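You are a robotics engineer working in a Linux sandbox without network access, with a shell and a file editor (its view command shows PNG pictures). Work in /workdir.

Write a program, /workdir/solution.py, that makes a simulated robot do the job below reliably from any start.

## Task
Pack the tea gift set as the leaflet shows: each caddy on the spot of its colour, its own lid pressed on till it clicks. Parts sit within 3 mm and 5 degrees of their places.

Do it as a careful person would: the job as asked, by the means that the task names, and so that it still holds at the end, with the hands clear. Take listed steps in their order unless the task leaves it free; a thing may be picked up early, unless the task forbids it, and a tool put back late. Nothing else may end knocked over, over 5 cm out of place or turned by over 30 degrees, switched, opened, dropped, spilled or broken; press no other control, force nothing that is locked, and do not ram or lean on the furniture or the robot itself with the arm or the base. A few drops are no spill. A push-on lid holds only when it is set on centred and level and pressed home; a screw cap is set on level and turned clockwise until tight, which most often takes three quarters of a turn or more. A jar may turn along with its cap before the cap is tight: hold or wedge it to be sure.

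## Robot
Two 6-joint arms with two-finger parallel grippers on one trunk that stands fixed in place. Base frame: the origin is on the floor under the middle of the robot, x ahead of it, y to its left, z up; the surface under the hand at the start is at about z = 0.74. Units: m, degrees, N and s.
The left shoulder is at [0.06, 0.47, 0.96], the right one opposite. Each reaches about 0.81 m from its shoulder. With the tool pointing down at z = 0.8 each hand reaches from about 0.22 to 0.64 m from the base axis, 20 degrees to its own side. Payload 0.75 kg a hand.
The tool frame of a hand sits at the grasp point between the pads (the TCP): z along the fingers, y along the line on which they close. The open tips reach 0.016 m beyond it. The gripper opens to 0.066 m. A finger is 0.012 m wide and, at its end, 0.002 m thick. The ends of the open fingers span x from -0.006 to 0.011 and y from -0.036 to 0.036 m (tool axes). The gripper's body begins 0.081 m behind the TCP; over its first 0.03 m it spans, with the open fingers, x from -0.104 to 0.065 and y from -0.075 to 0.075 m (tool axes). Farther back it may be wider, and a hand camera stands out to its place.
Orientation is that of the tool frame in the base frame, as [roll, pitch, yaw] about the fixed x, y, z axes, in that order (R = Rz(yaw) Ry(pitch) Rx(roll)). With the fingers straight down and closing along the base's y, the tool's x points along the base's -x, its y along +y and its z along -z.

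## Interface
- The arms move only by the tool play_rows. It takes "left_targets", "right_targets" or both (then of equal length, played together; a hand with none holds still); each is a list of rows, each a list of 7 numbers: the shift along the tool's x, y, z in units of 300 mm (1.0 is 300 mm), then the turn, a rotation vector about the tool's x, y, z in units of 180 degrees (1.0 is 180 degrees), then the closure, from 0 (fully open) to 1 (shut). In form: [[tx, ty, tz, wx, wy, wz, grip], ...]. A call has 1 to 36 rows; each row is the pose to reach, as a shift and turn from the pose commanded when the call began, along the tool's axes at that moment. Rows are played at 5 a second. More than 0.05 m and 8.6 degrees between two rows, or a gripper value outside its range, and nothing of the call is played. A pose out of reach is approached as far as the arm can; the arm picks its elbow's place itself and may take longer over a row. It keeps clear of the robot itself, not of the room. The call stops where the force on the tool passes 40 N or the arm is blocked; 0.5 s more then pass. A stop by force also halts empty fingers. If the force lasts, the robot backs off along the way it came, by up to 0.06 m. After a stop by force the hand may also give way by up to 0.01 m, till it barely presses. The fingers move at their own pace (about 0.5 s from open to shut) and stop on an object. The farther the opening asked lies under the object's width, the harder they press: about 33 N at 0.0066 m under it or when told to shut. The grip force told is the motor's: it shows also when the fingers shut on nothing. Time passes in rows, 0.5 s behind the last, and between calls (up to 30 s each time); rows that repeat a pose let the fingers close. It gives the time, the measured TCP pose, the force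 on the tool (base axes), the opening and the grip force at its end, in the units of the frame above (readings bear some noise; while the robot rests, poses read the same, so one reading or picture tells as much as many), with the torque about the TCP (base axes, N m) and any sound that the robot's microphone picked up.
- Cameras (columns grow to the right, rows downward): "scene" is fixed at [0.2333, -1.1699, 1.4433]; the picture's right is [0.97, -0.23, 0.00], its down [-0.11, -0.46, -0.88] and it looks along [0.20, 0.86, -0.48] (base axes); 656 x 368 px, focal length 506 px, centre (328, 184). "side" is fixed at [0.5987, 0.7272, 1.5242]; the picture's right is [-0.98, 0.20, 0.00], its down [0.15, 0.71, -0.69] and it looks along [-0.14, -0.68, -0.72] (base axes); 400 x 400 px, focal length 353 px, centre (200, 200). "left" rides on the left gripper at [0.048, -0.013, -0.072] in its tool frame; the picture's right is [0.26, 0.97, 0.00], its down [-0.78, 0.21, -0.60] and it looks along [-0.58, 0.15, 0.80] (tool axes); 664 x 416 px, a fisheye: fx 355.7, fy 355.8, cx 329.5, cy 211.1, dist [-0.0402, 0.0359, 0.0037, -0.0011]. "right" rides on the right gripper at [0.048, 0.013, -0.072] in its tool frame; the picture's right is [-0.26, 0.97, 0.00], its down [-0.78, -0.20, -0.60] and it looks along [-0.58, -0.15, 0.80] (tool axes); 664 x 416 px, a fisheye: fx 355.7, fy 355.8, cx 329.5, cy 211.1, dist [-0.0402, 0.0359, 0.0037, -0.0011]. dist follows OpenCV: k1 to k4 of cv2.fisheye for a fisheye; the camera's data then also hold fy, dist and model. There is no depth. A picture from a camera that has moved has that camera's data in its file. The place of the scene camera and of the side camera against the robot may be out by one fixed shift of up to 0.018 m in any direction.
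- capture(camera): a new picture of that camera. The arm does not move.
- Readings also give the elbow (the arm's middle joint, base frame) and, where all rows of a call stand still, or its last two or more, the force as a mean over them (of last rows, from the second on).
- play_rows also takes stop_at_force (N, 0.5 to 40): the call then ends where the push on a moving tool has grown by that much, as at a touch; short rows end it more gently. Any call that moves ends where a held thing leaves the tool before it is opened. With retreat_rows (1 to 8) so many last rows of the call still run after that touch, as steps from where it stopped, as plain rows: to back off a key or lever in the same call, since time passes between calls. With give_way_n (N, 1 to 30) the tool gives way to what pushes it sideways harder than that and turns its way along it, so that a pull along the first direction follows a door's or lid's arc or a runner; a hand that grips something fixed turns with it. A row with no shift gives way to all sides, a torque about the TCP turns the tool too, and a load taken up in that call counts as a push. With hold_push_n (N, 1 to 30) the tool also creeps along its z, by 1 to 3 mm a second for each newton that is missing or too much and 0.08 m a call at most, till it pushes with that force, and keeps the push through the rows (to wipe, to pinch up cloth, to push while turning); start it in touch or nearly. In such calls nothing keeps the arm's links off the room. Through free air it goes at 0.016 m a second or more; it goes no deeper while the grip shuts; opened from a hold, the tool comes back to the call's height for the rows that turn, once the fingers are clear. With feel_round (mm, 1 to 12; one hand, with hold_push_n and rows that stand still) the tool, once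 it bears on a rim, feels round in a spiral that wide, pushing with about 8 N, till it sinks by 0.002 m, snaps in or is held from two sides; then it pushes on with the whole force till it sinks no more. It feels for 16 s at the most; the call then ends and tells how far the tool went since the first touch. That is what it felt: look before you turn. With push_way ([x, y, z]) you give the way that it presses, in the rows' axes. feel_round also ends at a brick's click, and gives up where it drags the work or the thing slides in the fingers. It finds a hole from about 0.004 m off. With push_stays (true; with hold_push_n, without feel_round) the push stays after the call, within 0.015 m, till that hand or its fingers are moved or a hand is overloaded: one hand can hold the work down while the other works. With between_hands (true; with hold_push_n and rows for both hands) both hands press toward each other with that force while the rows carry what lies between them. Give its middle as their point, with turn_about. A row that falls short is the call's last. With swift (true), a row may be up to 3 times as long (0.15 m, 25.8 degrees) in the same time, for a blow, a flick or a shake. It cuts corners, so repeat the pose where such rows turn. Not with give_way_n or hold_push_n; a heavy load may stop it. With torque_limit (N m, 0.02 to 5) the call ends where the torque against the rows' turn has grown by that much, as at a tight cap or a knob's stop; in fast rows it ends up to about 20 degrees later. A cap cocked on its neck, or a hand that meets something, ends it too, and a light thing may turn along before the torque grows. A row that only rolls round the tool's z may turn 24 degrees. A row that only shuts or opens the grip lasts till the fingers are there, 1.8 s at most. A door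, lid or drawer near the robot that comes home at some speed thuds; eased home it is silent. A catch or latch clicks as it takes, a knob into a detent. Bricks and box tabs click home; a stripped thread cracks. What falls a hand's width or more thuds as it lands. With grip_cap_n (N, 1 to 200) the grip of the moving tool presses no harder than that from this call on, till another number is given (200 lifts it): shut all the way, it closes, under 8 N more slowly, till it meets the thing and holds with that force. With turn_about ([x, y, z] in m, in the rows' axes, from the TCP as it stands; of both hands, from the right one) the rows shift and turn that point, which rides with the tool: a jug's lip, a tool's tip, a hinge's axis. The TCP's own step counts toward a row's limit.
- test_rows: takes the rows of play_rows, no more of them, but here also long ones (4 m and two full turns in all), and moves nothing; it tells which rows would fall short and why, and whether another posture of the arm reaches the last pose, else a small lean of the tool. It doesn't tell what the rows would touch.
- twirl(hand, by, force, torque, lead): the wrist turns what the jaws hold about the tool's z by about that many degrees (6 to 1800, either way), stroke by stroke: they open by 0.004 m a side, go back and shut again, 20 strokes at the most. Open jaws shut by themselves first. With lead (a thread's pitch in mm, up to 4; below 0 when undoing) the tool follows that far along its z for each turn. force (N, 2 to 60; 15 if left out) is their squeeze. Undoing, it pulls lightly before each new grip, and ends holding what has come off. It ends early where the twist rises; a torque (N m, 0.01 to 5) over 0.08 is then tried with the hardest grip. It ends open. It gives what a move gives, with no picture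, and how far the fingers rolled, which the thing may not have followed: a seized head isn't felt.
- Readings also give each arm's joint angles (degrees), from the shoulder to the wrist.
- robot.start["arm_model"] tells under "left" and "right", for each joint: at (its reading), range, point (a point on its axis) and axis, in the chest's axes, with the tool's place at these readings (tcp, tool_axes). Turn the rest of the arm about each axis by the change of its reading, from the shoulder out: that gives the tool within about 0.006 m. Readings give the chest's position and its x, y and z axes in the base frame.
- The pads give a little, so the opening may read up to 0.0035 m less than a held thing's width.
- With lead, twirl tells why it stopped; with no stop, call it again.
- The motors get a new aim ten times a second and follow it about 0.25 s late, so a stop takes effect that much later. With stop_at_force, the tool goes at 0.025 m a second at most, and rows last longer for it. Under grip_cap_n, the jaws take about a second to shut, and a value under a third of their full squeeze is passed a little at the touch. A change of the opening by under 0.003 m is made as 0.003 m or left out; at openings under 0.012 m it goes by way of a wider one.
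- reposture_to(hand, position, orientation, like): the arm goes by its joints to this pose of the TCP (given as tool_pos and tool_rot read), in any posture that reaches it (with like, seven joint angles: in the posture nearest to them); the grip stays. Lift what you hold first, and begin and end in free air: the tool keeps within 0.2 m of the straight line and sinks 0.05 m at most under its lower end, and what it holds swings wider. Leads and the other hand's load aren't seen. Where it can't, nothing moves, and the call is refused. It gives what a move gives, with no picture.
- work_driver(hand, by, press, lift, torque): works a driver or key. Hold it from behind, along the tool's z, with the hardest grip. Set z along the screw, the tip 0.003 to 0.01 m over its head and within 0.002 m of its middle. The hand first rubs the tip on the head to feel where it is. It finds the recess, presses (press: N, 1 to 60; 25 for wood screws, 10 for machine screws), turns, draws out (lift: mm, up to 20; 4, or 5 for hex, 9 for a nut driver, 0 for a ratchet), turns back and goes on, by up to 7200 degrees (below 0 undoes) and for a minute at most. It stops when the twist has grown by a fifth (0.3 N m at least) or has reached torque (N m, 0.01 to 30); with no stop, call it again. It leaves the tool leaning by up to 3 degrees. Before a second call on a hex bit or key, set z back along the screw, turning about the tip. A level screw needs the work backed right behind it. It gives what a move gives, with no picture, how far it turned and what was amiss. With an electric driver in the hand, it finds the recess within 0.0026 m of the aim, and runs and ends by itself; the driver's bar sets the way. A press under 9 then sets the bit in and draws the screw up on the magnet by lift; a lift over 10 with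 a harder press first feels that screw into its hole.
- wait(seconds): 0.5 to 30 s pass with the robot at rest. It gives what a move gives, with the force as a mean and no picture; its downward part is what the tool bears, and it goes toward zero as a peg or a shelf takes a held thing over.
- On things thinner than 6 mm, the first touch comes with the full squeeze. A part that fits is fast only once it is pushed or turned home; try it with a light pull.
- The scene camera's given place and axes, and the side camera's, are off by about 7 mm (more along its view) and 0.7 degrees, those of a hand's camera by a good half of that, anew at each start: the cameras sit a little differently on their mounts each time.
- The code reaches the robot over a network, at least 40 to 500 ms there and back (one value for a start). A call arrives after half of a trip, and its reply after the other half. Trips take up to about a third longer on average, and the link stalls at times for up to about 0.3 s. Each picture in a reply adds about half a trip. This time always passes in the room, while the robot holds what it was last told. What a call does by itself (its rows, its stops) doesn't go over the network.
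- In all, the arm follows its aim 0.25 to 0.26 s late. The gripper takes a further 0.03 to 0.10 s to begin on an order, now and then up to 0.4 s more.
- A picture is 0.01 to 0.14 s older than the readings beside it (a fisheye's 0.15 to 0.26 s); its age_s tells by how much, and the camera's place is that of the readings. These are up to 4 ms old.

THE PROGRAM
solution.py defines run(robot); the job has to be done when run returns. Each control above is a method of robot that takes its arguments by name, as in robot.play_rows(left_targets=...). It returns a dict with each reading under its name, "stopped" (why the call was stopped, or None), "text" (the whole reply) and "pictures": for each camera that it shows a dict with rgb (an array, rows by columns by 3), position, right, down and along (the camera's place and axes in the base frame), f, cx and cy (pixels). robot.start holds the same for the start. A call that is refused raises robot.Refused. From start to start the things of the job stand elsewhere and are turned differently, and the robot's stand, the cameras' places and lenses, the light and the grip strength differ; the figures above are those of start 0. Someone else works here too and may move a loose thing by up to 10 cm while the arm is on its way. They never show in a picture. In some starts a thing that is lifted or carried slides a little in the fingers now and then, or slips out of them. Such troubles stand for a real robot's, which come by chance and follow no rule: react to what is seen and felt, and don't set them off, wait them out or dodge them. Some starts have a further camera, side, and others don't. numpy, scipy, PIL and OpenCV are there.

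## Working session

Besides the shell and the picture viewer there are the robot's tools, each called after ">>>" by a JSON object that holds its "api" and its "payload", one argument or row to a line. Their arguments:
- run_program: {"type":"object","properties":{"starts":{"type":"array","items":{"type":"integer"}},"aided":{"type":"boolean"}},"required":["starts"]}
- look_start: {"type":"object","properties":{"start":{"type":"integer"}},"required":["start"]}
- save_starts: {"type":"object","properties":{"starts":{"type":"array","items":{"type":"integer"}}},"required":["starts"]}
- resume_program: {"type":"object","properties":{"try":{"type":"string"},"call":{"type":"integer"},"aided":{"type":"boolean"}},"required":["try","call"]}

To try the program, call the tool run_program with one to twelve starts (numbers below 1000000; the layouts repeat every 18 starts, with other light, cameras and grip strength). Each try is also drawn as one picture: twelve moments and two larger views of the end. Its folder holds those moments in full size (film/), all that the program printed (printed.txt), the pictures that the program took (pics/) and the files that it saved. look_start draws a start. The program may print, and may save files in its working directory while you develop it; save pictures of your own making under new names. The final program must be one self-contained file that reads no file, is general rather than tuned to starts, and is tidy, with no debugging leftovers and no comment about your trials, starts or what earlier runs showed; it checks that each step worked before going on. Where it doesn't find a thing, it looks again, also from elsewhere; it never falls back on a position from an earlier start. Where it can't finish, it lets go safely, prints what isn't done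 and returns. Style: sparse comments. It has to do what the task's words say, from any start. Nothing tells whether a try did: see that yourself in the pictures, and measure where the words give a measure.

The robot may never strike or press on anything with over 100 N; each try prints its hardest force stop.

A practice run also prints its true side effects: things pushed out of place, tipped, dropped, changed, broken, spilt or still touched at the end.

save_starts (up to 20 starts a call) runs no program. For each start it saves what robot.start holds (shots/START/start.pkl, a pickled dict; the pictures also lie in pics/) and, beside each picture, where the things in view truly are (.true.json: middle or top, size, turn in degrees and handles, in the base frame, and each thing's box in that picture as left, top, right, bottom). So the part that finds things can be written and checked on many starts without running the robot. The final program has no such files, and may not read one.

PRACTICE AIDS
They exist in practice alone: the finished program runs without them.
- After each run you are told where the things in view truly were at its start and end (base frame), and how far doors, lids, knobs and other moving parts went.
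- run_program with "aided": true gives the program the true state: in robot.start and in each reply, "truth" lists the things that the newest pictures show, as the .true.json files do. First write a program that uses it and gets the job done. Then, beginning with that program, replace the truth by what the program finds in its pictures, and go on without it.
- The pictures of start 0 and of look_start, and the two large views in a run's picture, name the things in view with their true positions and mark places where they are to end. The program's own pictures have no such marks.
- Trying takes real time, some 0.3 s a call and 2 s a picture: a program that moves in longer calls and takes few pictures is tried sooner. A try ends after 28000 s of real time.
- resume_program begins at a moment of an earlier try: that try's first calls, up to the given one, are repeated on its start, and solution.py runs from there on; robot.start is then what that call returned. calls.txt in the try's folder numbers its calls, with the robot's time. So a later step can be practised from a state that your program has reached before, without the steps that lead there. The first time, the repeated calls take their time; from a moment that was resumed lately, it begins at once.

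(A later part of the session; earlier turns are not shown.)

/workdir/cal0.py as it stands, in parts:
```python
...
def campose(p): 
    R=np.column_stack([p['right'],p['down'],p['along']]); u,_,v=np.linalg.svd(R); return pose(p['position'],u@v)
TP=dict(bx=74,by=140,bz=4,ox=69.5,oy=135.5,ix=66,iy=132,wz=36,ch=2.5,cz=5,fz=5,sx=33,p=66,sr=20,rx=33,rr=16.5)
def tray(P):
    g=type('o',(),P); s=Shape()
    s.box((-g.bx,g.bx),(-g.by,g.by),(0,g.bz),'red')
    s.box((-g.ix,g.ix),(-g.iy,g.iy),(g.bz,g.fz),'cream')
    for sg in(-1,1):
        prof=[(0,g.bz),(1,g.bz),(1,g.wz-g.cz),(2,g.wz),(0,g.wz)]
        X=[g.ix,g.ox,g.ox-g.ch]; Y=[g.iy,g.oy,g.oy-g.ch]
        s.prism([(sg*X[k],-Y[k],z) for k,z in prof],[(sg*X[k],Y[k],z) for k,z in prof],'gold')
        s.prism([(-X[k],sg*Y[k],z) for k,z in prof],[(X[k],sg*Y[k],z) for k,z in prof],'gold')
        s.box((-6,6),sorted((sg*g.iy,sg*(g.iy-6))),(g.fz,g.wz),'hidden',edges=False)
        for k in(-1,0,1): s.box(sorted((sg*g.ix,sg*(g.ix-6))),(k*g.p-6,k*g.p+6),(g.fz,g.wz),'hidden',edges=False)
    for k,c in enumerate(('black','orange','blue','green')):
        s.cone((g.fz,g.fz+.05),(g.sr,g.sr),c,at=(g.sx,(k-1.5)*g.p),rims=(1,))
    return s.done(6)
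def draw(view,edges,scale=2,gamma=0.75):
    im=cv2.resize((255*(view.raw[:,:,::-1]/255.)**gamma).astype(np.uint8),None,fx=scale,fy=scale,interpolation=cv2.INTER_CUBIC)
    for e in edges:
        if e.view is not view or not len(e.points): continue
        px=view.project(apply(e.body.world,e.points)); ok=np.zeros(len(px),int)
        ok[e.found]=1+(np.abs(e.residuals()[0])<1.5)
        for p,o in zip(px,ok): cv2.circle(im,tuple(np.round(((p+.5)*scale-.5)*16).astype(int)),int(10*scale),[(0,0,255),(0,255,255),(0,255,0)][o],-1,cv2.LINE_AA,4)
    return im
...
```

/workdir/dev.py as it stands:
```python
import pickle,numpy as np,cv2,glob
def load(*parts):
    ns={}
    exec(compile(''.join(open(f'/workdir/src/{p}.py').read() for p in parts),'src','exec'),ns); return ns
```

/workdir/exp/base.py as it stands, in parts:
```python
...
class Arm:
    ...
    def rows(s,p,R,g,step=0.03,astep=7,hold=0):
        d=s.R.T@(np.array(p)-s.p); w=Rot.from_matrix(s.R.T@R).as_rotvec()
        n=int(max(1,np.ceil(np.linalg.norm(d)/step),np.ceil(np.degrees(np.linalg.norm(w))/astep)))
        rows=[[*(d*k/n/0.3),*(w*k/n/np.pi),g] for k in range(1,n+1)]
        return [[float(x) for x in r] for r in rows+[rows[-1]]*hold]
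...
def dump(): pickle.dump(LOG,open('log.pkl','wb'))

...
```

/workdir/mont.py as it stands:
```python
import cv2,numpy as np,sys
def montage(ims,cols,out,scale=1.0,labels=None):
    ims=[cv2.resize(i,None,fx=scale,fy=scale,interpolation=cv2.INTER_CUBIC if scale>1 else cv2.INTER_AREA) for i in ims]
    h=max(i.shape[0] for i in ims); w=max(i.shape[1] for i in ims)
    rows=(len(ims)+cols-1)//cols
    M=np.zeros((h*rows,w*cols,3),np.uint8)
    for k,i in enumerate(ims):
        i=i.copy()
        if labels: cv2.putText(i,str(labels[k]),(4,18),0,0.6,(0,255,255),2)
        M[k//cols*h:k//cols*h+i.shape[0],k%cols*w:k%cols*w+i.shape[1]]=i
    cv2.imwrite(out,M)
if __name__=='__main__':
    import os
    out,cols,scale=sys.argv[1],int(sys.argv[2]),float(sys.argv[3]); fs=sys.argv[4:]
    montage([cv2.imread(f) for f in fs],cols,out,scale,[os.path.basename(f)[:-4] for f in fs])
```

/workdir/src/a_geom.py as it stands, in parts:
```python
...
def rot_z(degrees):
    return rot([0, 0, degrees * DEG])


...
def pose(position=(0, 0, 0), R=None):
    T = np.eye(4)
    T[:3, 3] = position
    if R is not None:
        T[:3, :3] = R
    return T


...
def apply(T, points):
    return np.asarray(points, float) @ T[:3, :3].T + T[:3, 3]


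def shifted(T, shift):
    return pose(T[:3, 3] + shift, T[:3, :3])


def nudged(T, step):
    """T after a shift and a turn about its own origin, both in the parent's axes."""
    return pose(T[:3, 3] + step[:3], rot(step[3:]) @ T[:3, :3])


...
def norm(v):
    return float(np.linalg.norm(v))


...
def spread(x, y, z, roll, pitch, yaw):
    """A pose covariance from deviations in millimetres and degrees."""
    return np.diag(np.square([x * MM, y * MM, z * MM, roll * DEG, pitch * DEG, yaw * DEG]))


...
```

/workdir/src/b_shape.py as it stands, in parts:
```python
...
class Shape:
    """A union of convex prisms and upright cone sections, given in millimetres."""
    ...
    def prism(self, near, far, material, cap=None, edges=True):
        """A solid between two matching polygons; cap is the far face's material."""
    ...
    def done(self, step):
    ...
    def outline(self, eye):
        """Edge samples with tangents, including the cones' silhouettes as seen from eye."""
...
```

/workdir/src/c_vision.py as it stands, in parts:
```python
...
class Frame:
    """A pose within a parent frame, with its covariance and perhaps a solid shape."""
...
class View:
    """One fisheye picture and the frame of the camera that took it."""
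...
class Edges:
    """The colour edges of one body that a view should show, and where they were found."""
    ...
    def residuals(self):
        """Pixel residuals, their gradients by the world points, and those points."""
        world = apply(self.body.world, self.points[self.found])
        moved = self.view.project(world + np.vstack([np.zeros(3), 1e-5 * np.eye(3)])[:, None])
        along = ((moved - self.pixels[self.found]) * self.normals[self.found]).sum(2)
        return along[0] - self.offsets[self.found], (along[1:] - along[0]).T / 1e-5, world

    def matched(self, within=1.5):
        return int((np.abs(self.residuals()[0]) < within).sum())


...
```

View /workdir/v/a.png

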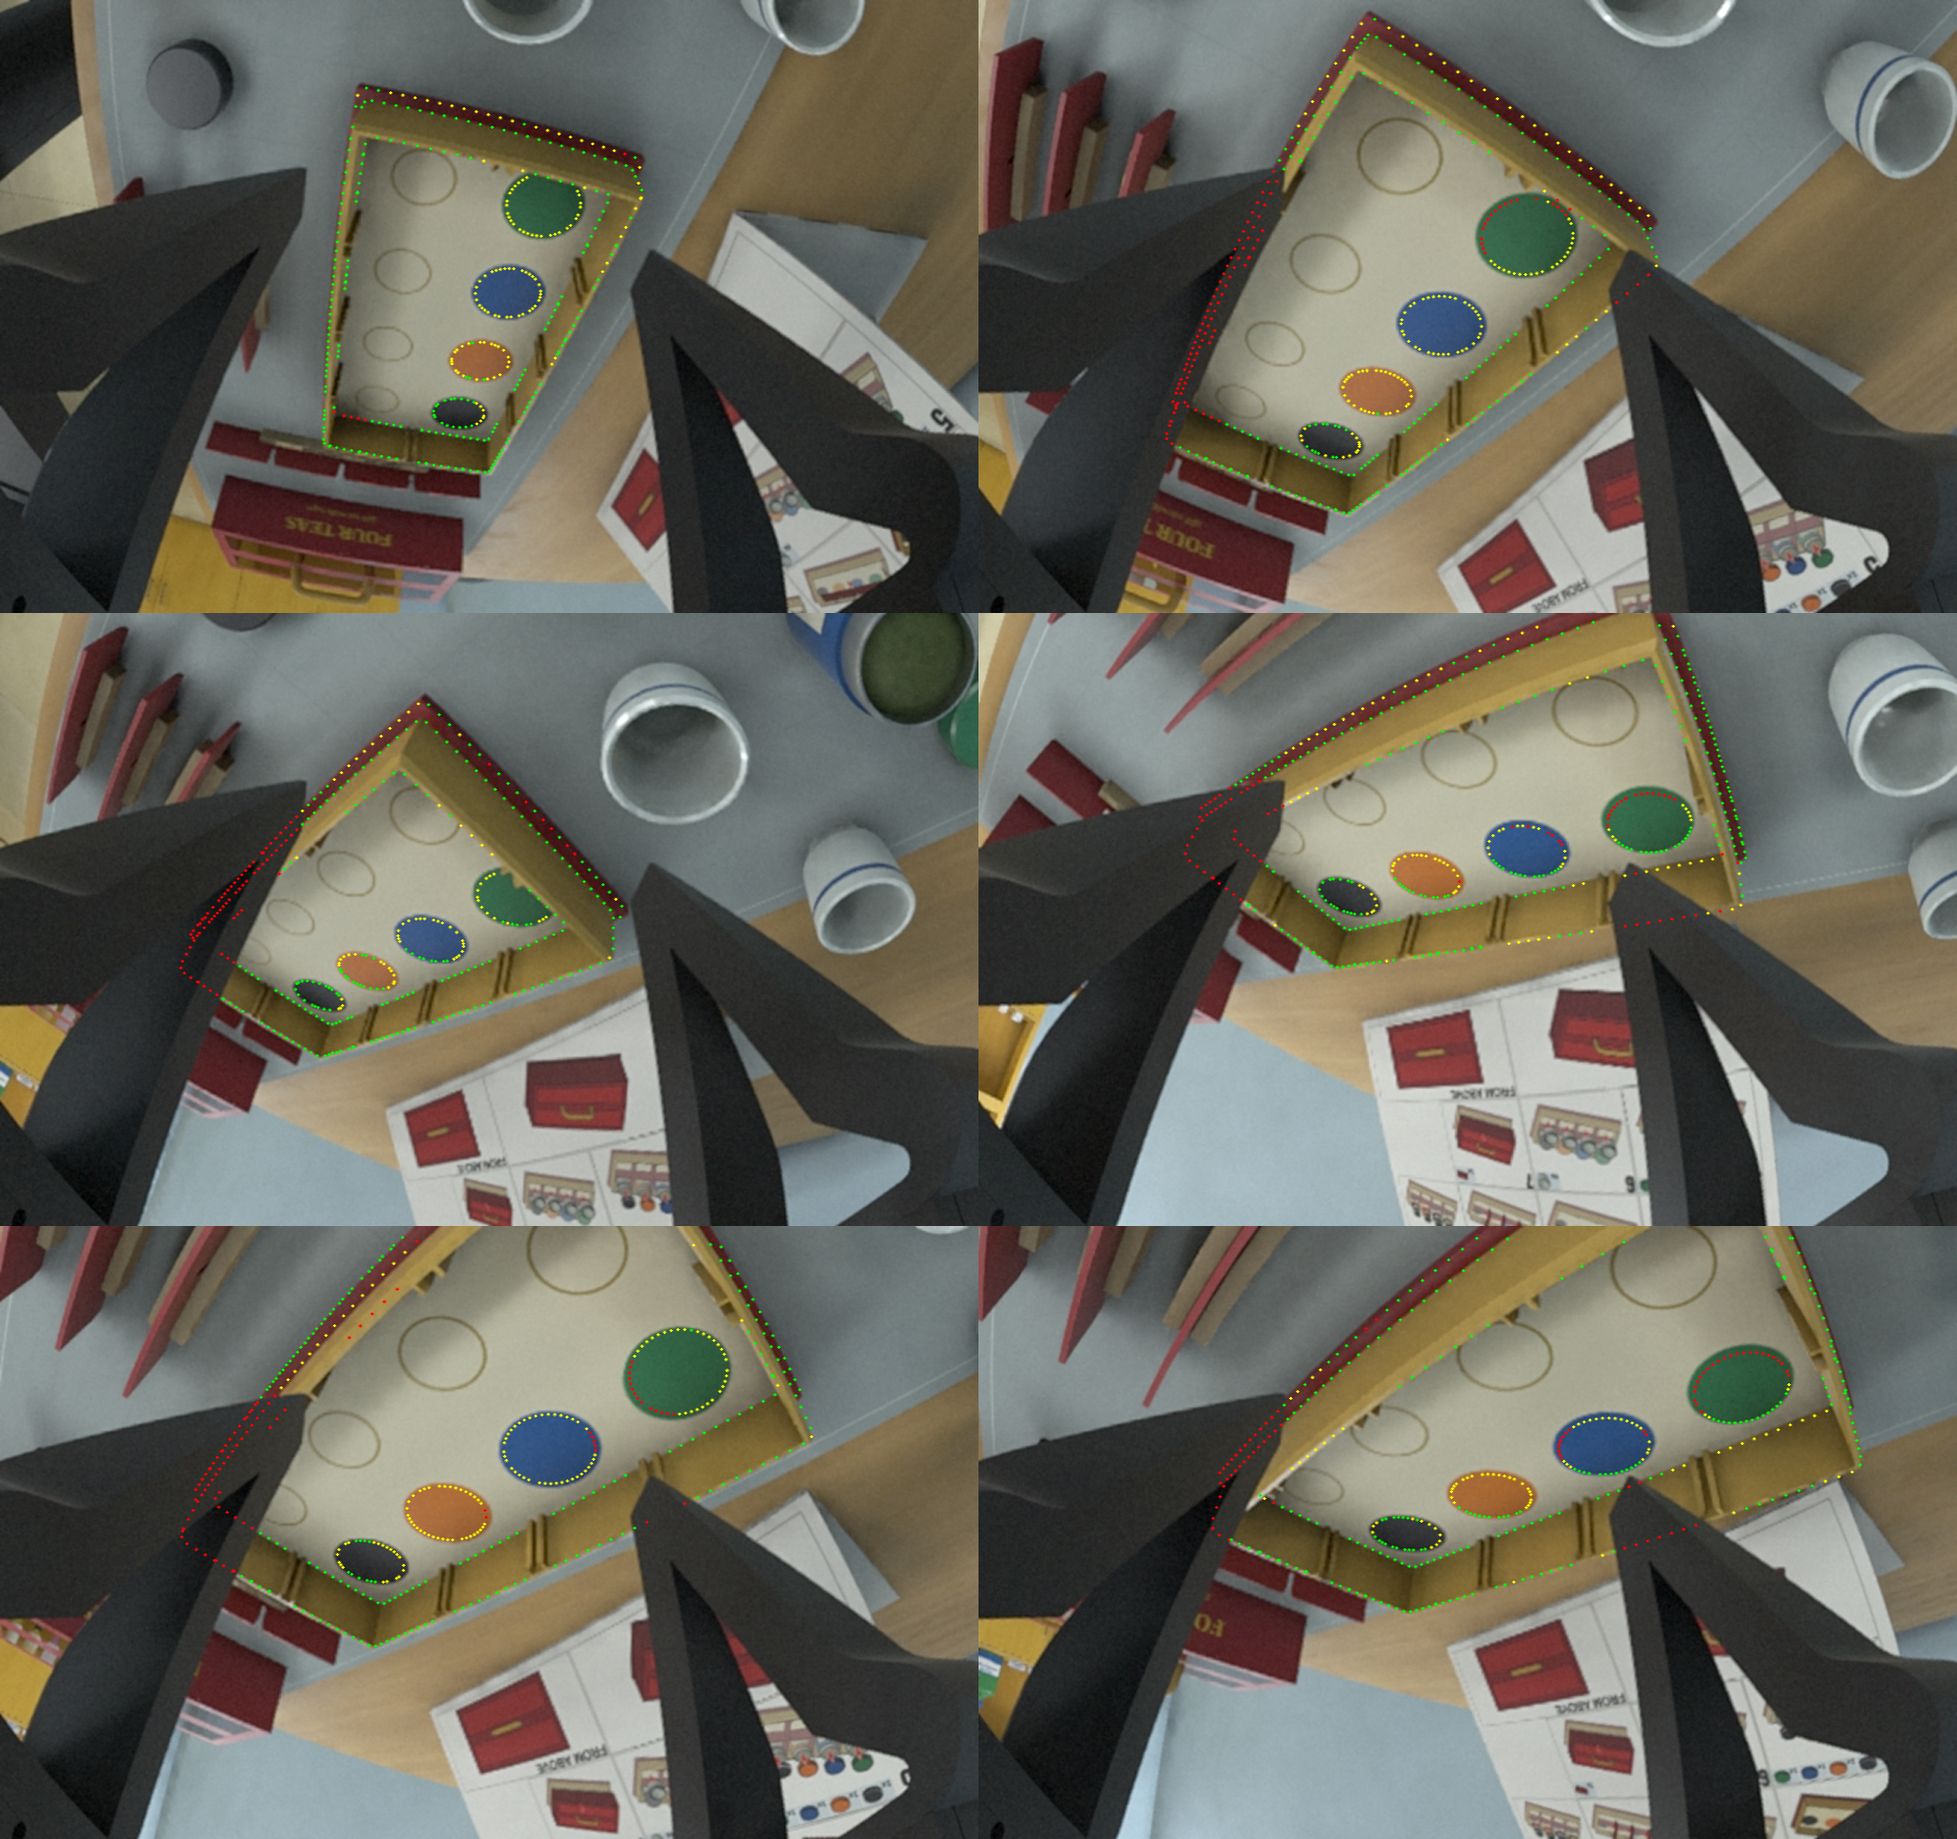

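```bash
cd /workdir; cat > ba.py <<'E'
from cal0 import *
from scipy.spatial import cKDTree
def bundle(items,build,P,free,reach,use=None,verbose=True,iters=3,extra=None,intr=False):
    """items: list of dict(view, key); build(P,key)->list of (name,T,shape)"""
    keys=list({it['key'] for it in items})
    def scenes(P): return {k:build(P,k) for k in keys}
    S=scenes(P); h=0.002
    dS={n:scenes({**P,n:P[n]+h}) for n in free}
    n=len(free)+3*intr; H=np.eye(n)*0.05; b=np.zeros(n); rows=[]
    for it in items:
        v=it['view']; bodies=[Frame(T,shape=s) for _,T,s in S[it['key']]]
        occl=it.get('occl',[])
        it['edges']=[]; R=[];JC=[];JP=[]
        for bi,body in enumerate(bodies):
            if use and not use(S[it['key']][bi][0]): continue
            e=Edges(v,body,bodies+occl,reach); it['edges'].append(e)
            if e.found.sum()<3: continue
            r,g,w=e.residuals()
            pts=body.shape.outline(apply(inv(body.T),v.eye))[0]
            idx=cKDTree(pts).query(e.points[e.found])[1]
            jp=np.zeros((len(r),n))
            for k,nm in enumerate(free):
                _,T2,s2=dS[nm][it['key']][bi]
                p2=s2.outline(apply(inv(T2),v.eye))[0]
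                if len(p2)!=len(pts): continue
                d=(apply(T2,p2[idx])-w)/h
                d[np.linalg.norm(d,axis=1)>0.02]=0
                jp[:,k]=(d*g).sum(1)
            if intr:
                nr=e.normals[e.found]; jp[:,-3:-1]=nr; jp[:,-1]=((e.pixels[e.found]-v.centre)*nr).sum(1)/355
            R.append(r);JP.append(jp);JC.append(-np.hstack([g,np.cross(w-v.eye,g)]))
        if R: rows.append((it,np.concatenate(R),np.vstack(JC),np.vstack(JP)))
    dp=np.zeros(n); dcs=[np.zeros(6) for _ in rows]
    for width in np.geomspace(reach/2,max(.5,reach/6),6):
        H=np.eye(n)*0.3; b=np.zeros(n); st=[]
        for (it,r,jc,jp),dc in zip(rows,dcs):
            res=r+jc@dc+jp@dp; w=1/np.square(1+np.square(res/(2*width)))
            A=(jc.T*w)@jc+np.linalg.inv(it.get('cov',spread(20,20,20,4,4,4))); B=(jc.T*w)@jp; bc=-jc.T@(w*r)
            Ai=np.linalg.inv(A); H+=(jp.T*w)@jp-B.T@Ai@B; b+=-jp.T@(w*r)-B.T@Ai@bc; st.append((Ai,B,bc))
        dp=np.linalg.solve(H,b); dcs=[Ai@(bc-B@dp) for Ai,B,bc in st]
    allr=np.concatenate([r+jc@dc+jp@dp for (it,r,jc,jp),dc in zip(rows,dcs)])
    for (it,*_),dc,(Ai,_,_) in zip(rows,dcs,st): it['view'].frame.T=nudged(it['view'].frame.T,dc); it['post']=Ai
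    P={**P,**{k:P[k]+d for k,d in zip(free,dp)}}
    if intr:
        for it in items: it['view'].centre+=dp[-3:-1]; it['view'].focal+=dp[-1]
        print('intr',dp[-3:])
    if verbose:
        sd=np.sqrt(np.diag(np.linalg.inv(H)))
        print('n',len(allr),'mad',1.48*np.median(abs(allr)),' '.join(f'{k}={P[k]:.2f}({s:.2f})' for k,s in zip(free,sd)))
    return P
OFF={s:(0,0) for s in range(18)}; OFF.update({1:(0,-.05),3:(.05,0),16:(.05,0),6:(0,-.1),11:(0,-.1),7:(.05,-.1),17:(.05,.05)})
def plate(L,notches,g,top):
    s=Shape(); cuts=[-L/2]+[n+d for n in notches for d in(-g.nw,g.nw)]+[L/2]
    for a,b in zip(cuts[::2],cuts[1::2]):
        a0=a+(g.dc if a==-L/2 else 0); b0=b-(g.dc if b==L/2 else 0)
        o=[(a0,0),(b0,0),(b,g.dz),(b,g.dh),(a,g.dh),(a,g.dz)]
        s.prism([(x,-g.dt,z) for x,z in o],[(x,g.dt,z) for x,z in o],'red')
    for n in notches:
        s.box((n-g.nw,n+g.nw),(-g.dt,g.dt),(0,16) if top else (16,g.dh),'red')
        s.box((n-6,n+6),(-2,2),(16,g.dh+.5) if top else (0,16),'hidden',edges=False)
    return s.done(5)
def holder(L,g):
    s=Shape()
    for sg in(-1,1): s.box((-L,L),sorted((sg*g.hi,sg*g.ho)),(0,g.hz),'holder')
    return s.done(5)
P0=dict(TP,tx=525,ty=-20,tz=0,mx0=290,mx1=660,my0=-500,my1=430,mz=9,LL=263,SL=130,nw=2,dc=3,dz=5,dh=32,dt=1.5,hi=2,ho=8,hz=12,hl=66,hs=32)
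def world(P,key):
    g=type('o',(),P); o=np.array([*OFF[key%18],MAT_Z])
    out=[('tray',pose(o+np.array([g.tx,g.ty,g.tz])*MM),tray(P)),
     ('mat',pose(o),Shape().box((g.mx0,g.mx1),(g.my0,g.my1),(-g.mz,0),'mat').done(12)),
     ('table',pose(o),Shape().box((270,900),(-700,1200),(-30,-g.mz),'table',edges=False).done(12)),
     ('long',pose(o+[.485,-.22,0]),plate(g.LL,(-g.p,0,g.p),g,True)),('hl',pose(o+[.485,-.22,0]),holder(g.hl,g))]
    sp=plate(g.SL,(0,),g,False); hs=holder(g.hs,g)
    for x in(.33,.37,.41): out+=[('short',pose(o+[x,-.02,0],rot_z(-90)),sp),('hs',pose(o+[x,-.02,0],rot_z(-90)),hs)]
    return out
E
cat > t1.py <<'E'
from ba import *
items=[]
P=dict(P0,sr=22,bz=6,fz=7,tx=530)
for s in (0,1,7,17):
    L=pickle.load(open(f'runs/003_start{s}/log.pkl','rb'))
    W=[Frame(T,shape=sh) for _,T,sh in world(P,s)]
    for i,d in enumerate(L):
        if d['tag'] not in('tray','finger') or (d['tag']=='finger' and d['read']['left_width']+d['read']['right_width']<0.13): continue
        side,p=list(d['pictures'].items())[0]
        cam=Frame(campose(p),cov=spread(20,20,20,4,4,4)); v=View(p,cam)
        e,info=fit([v],W[:1],W[:1],[cam],(40,30,20,12,6))
        items.append(dict(view=v,key=s,side=side,read=campose(p),d={k:x for k,x in d['read'].items() if k not in('pictures','truth')},i=i,frac=e[0].matched(2.5)/max(1,e[0].expected),tag=d['tag']))
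    print(s,np.round([it['frac'] for it in items if it['key']==s],1))
good=[it for it in items if it['frac']>0.45]
fr='bx by bz ox oy ix iy wz ch cz fz sx sr'.split()
for r in(6,4,3): P=bundle(good,world,P,fr,r,use=lambda n:n=='tray')
pickle.dump((P,items),open('cal1.pkl','wb'))
ims=[]
for it in good[0:60:10]:
    v=it['view']; W=[Frame(T,shape=sh) for _,T,sh in world(P,it['key'])]
    ims.append(draw(v,[Edges(v,b,W,4) for b in W],1.5))
montage(ims,2,'v/a.png')
E
time python3 t1.py
```

```text
0 [0.9 0.8 0.7 0.6 0.6 0.8 0.9 0.8 0.8 0.7 0.8 0.8 0.8 0.8 0.9 0.9 0.7 0.8 0.8 0.8 0.7 0.8 0.9 0.7 0.3 0.9 0.7 0.8 0.9 0.8 0.8 0.8 0.8 0.8 0.9 0.6 0.9 0.8 0.9 0.8 0.8 0.9 0.8 0.8 0.7 0.8 0.9 0.8 0.7
 0.5]
1 [0.9 0.8 0.7 0.6 0.7 0.8 0.8 0.7 0.7 0.9 0.8 0.9 0.7 0.8 0.8 0.8 0.8 0.8 0.9 0.8 0.8 0.8 0.9 0.9 0.3 0.8 0.9 0.6 0.8 0.7 0.9 0.8 0.8 0.9 0.9 0.8 0.8 0.9 0.9 0.9 0.8 0.8 0.7 0.8 0.8 0.9 0.8 0.7 0.8
 0.6]
7 [0.8 0.9 0.8 0.9 0.8 0.8 0.9 0.9 0.9 0.8 0.8 0.9 0.8 0.8 0.9 0.8 0.8 0.7 0.7 0.9 0.9 0.6 0.7 0.9 0.1 0.8 0.9 0.7 0.9 0.6 0.9 0.6 0.8 0.8 0.8 0.7 0.8 0.7 0.7 0.9 0.7 0.8 0.8 0.8 0.9 0.7 0.9 0.8 0.8
 0.6]
17 [1.  0.8 0.7 0.6 0.6 0.8 0.9 0.8 0.7 0.8 0.9 0.8 0.9 0.9 0.7 0.8 0.9 0.8 0.8 0.8 0.8 0.7 0.7 0.8 0.1 0.8 0.8 0.6 0.9 0.8 0.8 0.8 0.9 0.9 0.7 0.9 0.8 0.7 0.8 0.9 0.8 0.7 0.8 1.  0.9 0.9 0.7 0.7 0.8
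 0.2]
n 63631 mad 0.21506338364708286 bx=75.68(0.03) by=141.68(0.03) bz=7.45(0.04) ox=70.03(0.02) oy=136.21(0.02) ix=66.20(0.02) iy=132.03(0.02) wz=39.39(0.04) ch=1.91(0.03) cz=3.29(0.08) fz=8.34(0.04) sx=32.91(0.02) sr=22.49(0.01)
n 64954 mad 0.1907719317862196 bx=75.74(0.03) by=141.70(0.03) bz=7.58(0.04) ox=70.12(0.02) oy=136.20(0.02) ix=66.21(0.02) iy=132.02(0.03) wz=39.35(0.04) ch=1.83(0.03) cz=3.05(0.07) fz=8.44(0.04) sx=32.86(0.02) sr=22.51(0.01)
n 64875 mad 0.1808888297730149 bx=75.75(0.03) by=141.71(0.03) bz=7.61(0.04) ox=70.15(0.02) oy=136.20(0.03) ix=66.21(0.02) iy=132.03(0.03) wz=39.35(0.04) ch=1.86(0.03) cz=3.06(0.07) fz=8.39(0.04) sx=32.85(0.02) sr=22.51(0.01)Traceback (most recent call last):
  File "/workdir/t1.py", line 17, in <module>
    pickle.dump((P,items),open('cal1.pkl','wb'))
    ~~~~~~~~~~~^^^^^^^^^^^^^^^^^^^^^^^^^^^^^^^^^
_pickle.PicklingError: Can't pickle <class 'View'>: attribute lookup View on builtins failed

real	0m45.601s
user	0m44.030s
sys	0m4.861s
```

View /workdir/v/a.png

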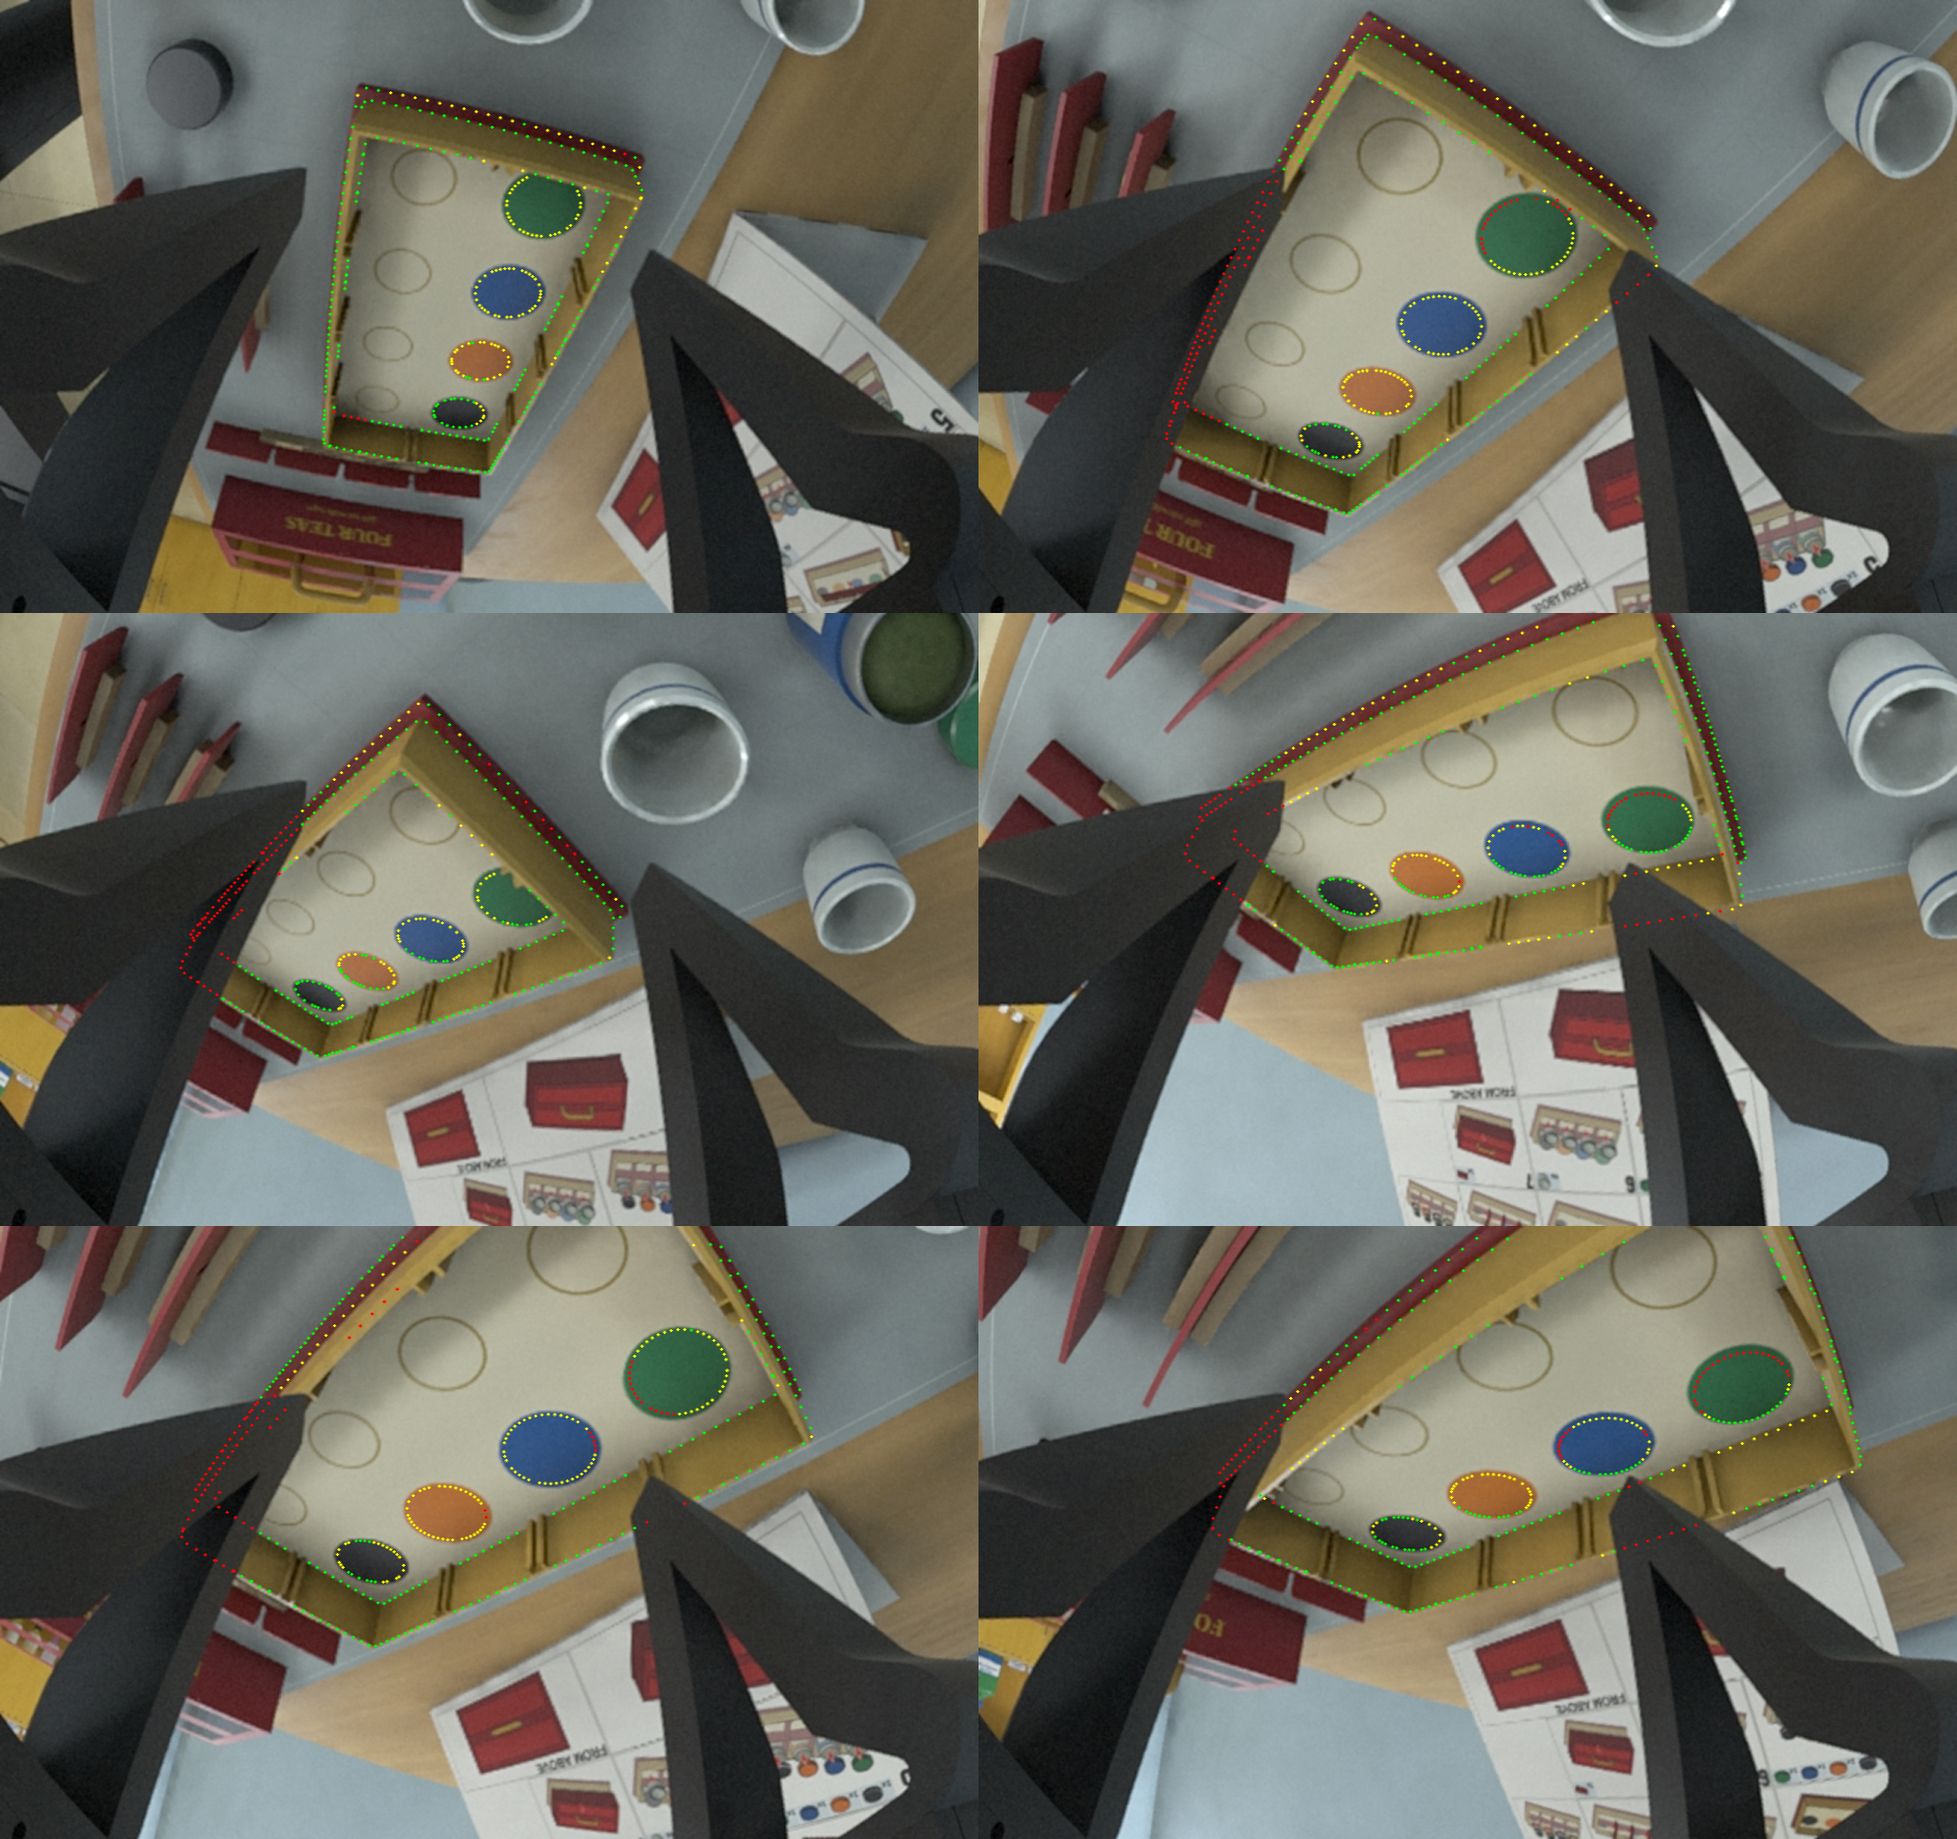

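```bash
cd /workdir; cat >> ba.py <<'E'
def save(fn,P,items):
    pickle.dump((P,[{**{k:v for k,v in it.items() if k not in('view','edges','occl')},'T':it['view'].frame.T,'rgb':it['view'].raw} for it in items]),open(fn,'wb'))
INTR=dict(f=355.7,fy=355.8,cx=329.5,cy=211.1,dist=[-0.0402,0.0359,0.0037,-0.0011])
def restore(fn):
    P,items=pickle.load(open(fn,'rb'))
    for it in items: it['view']=View(dict(INTR,rgb=it.pop('rgb')),Frame(it['T'],cov=spread(20,20,20,4,4,4)))
    return P,items
E
sed -i "s/^pickle.dump.*/save('cal1.pkl',P,items)/; s/good\[0:60:10\]/good[0:200:50]/; s/montage(ims,2,'v\/a.png')/montage(ims,2,'v\/a.png',0.8)/" t1.py; sed -i "s/^P=dict(P0,.*/P=dict(P0,sr=22.5,bz=7.6,fz=8.4,tx=530,bx=75.7,by=141.7,wz=39.4)/" t1.py; python3 t1.py | tail -1
```

```text
n 63980 mad 0.17915892375887182 bx=75.69(0.03) by=141.67(0.03) bz=7.85(0.04) ox=70.21(0.02) oy=136.19(0.03) ix=66.14(0.03) iy=131.96(0.03) wz=39.38(0.05) ch=2.47(0.04) cz=3.15(0.06) fz=7.79(0.04) sx=33.02(0.02) sr=22.49(0.01)
```

View /workdir/v/a.png

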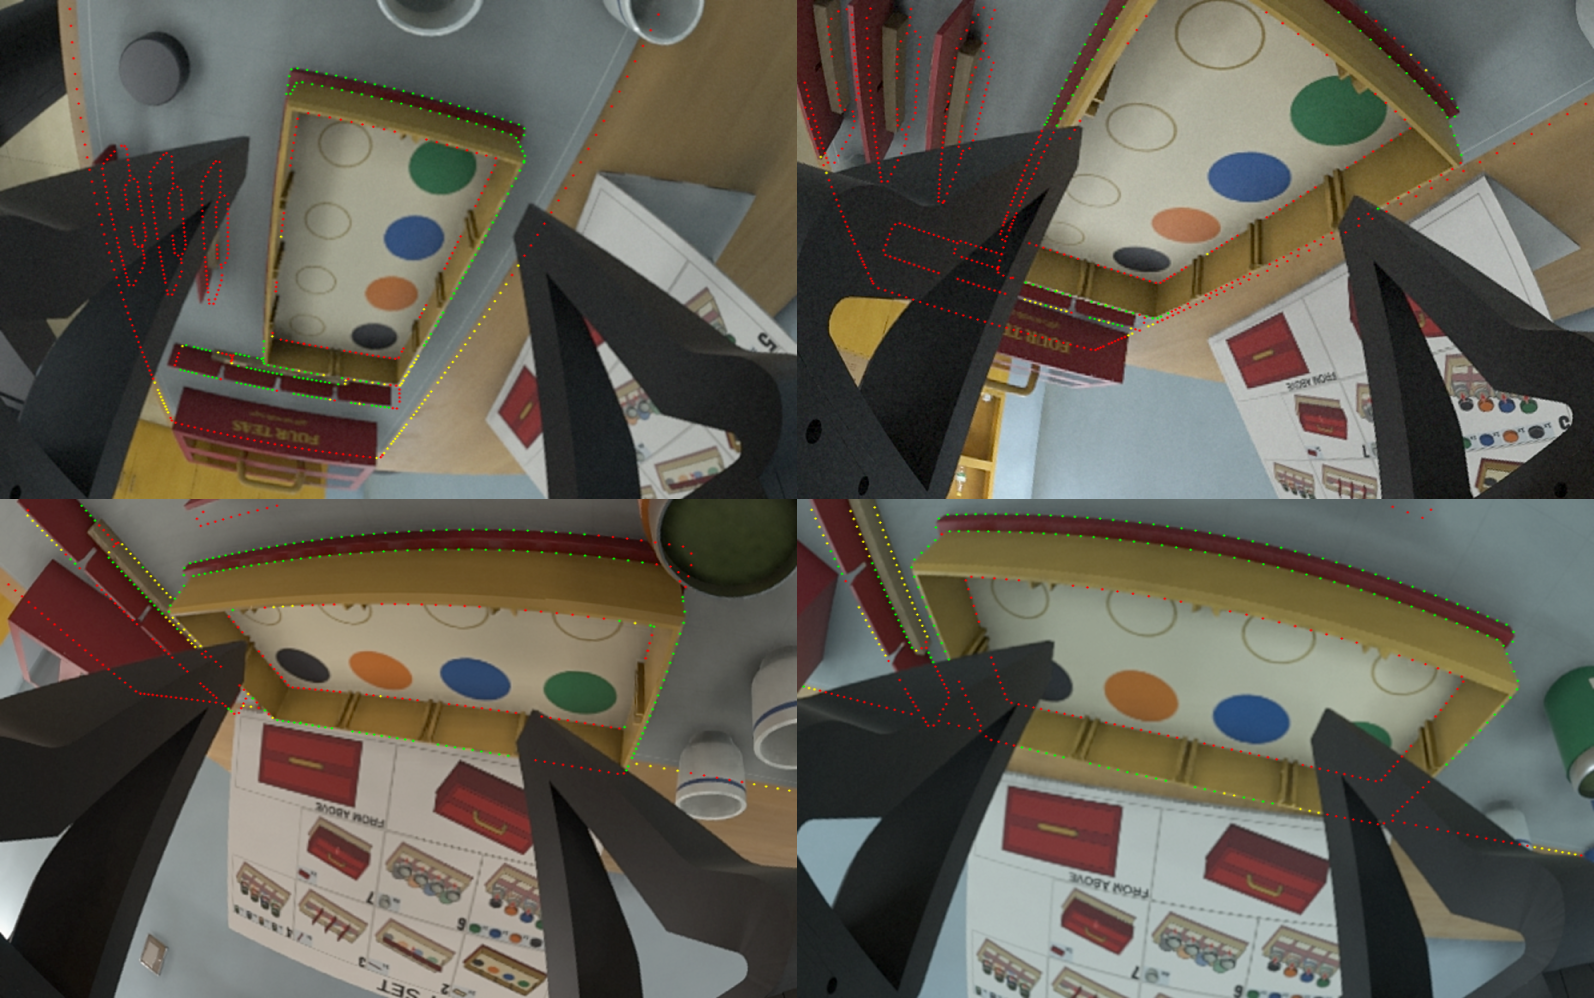

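```bash
cd /workdir; sed -i "s/g=type('o',(),P); s=Shape()/g=type('o',(),P); g.fz=g.bz+0.1; s=Shape()/" cal0.py
cat > t2.py <<'E'
from ba import *
P,items=restore('cal1.pkl')
good=[it for it in items if it['frac']>0.45]
P.update(tx=540,bz=8,ch=2,mx0=288,mx1=660,my0=-500,my1=430)
for it in items: it['view'].frame.T=shifted(it['view'].frame.T,[.01,0,0])
fr='bx by bz ox oy ix iy wz ch cz sx sr'.split()
G=good[::2]
P=bundle(G,world,P,fr,3,use=lambda n:n=='tray')
f2='tx ty mx0 mx1 my0 my1 LL SL hi ho hz hl hs dh'.split()
for r in(25,15,8): P=bundle(G,world,P,f2,r)
for r in(4,3): P=bundle(good,world,P,fr+f2+'p mz dc dz dt nw'.split(),r,intr=(r==3))
save('cal2.pkl',P,items)
ims=[]
for it in [good[0],good[2],good[47],good[48]]:
    v=it['view']; W=[Frame(T,shape=sh) for _,T,sh in world(P,it['key'])]
    ims.append(draw(v,[Edges(v,b,W,4) for b in W],1.5))
montage(ims,2,'v/a.png',0.8)
E
time python3 t2.py
```

```text
n 32735 mad 0.20975407669342006 bx=75.79(0.04) by=141.67(0.04) bz=7.87(0.06) ox=70.32(0.03) oy=136.21(0.03) ix=66.22(0.04) iy=131.99(0.04) wz=39.24(0.07) ch=2.31(0.05) cz=3.23(0.09) sx=32.92(0.02) sr=22.50(0.01)
n 47309 mad 0.31398519301671446 tx=540.20(0.02) ty=-20.01(0.03) mx0=306.01(0.10) mx1=664.94(0.05) my0=-474.33(0.61) my1=430.12(0.46) LL=262.01(0.14) SL=129.63(0.11) hi=2.68(0.03) ho=10.09(0.02) hz=11.79(0.05) hl=77.30(0.09) hs=38.73(0.07) dh=30.90(0.03)
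n 48323 mad 0.26238806899968875 tx=540.15(0.02) ty=-20.06(0.03) mx0=305.93(0.07) mx1=664.85(0.05) my0=-468.84(0.50) my1=429.22(0.45) LL=262.05(0.14) SL=129.64(0.11) hi=2.66(0.03) ho=10.10(0.02) hz=11.70(0.04) hl=79.64(0.08) hs=39.61(0.07) dh=30.73(0.03)
n 48323 mad 0.24378341501117942 tx=540.15(0.02) ty=-20.07(0.03) mx0=305.99(0.07) mx1=664.79(0.05) my0=-468.08(0.50) my1=428.85(0.45) LL=262.01(0.15) SL=129.63(0.11) hi=2.74(0.03) ho=10.10(0.02) hz=11.72(0.04) hl=79.68(0.08) hs=39.60(0.07) dh=30.75(0.03)
n 93985 mad 0.2160151381763488 bx=75.78(0.02) by=141.87(0.03) bz=7.89(0.03) ox=70.27(0.02) oy=136.42(0.03) ix=66.16(0.02) iy=132.22(0.03) wz=39.51(0.03) ch=2.59(0.03) cz=3.05(0.05) sx=32.95(0.02) sr=22.50(0.01) tx=540.20(0.03) ty=-19.88(0.03) mx0=305.73(0.06) mx1=664.79(0.07) my0=-468.50(0.42) my1=430.07(0.33) LL=262.03(0.11) SL=129.51(0.10) hi=2.79(0.02) ho=10.13(0.01) hz=11.83(0.04) hl=79.73(0.06) hs=39.57(0.05) dh=30.93(0.03) p=66.09(0.02) mz=6.70(0.84) dc=2.75(0.95) dz=4.68(1.57) dt=1.57(0.01) nw=1.70(0.43)
intr [ 0.6781 -0.3408 -0.0054]
n 94018 mad 0.19529193332561792 bx=75.80(0.03) by=141.88(0.03) bz=7.81(0.03) ox=70.25(0.02) oy=136.36(0.03) ix=66.20(0.02) iy=132.25(0.03) wz=39.61(0.03) ch=3.13(0.04) cz=2.89(0.05) sx=32.96(0.02) sr=22.50(0.01) tx=540.19(0.03) ty=-19.87(0.03) mx0=305.70(0.06) mx1=664.74(0.07) my0=-468.94(0.44) my1=430.04(0.37) LL=261.98(0.12) SL=129.49(0.10) hi=2.79(0.02) ho=10.13(0.01) hz=11.84(0.04) hl=79.72(0.06) hs=39.59(0.06) dh=30.97(0.03) p=66.09(0.02) mz=5.81(0.87) dc=2.80(0.94) dz=4.55(1.58) dt=1.57(0.01) nw=1.48(0.41)
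real	1m1.209s
user	1m28.630s
sys	0m4.284s
```

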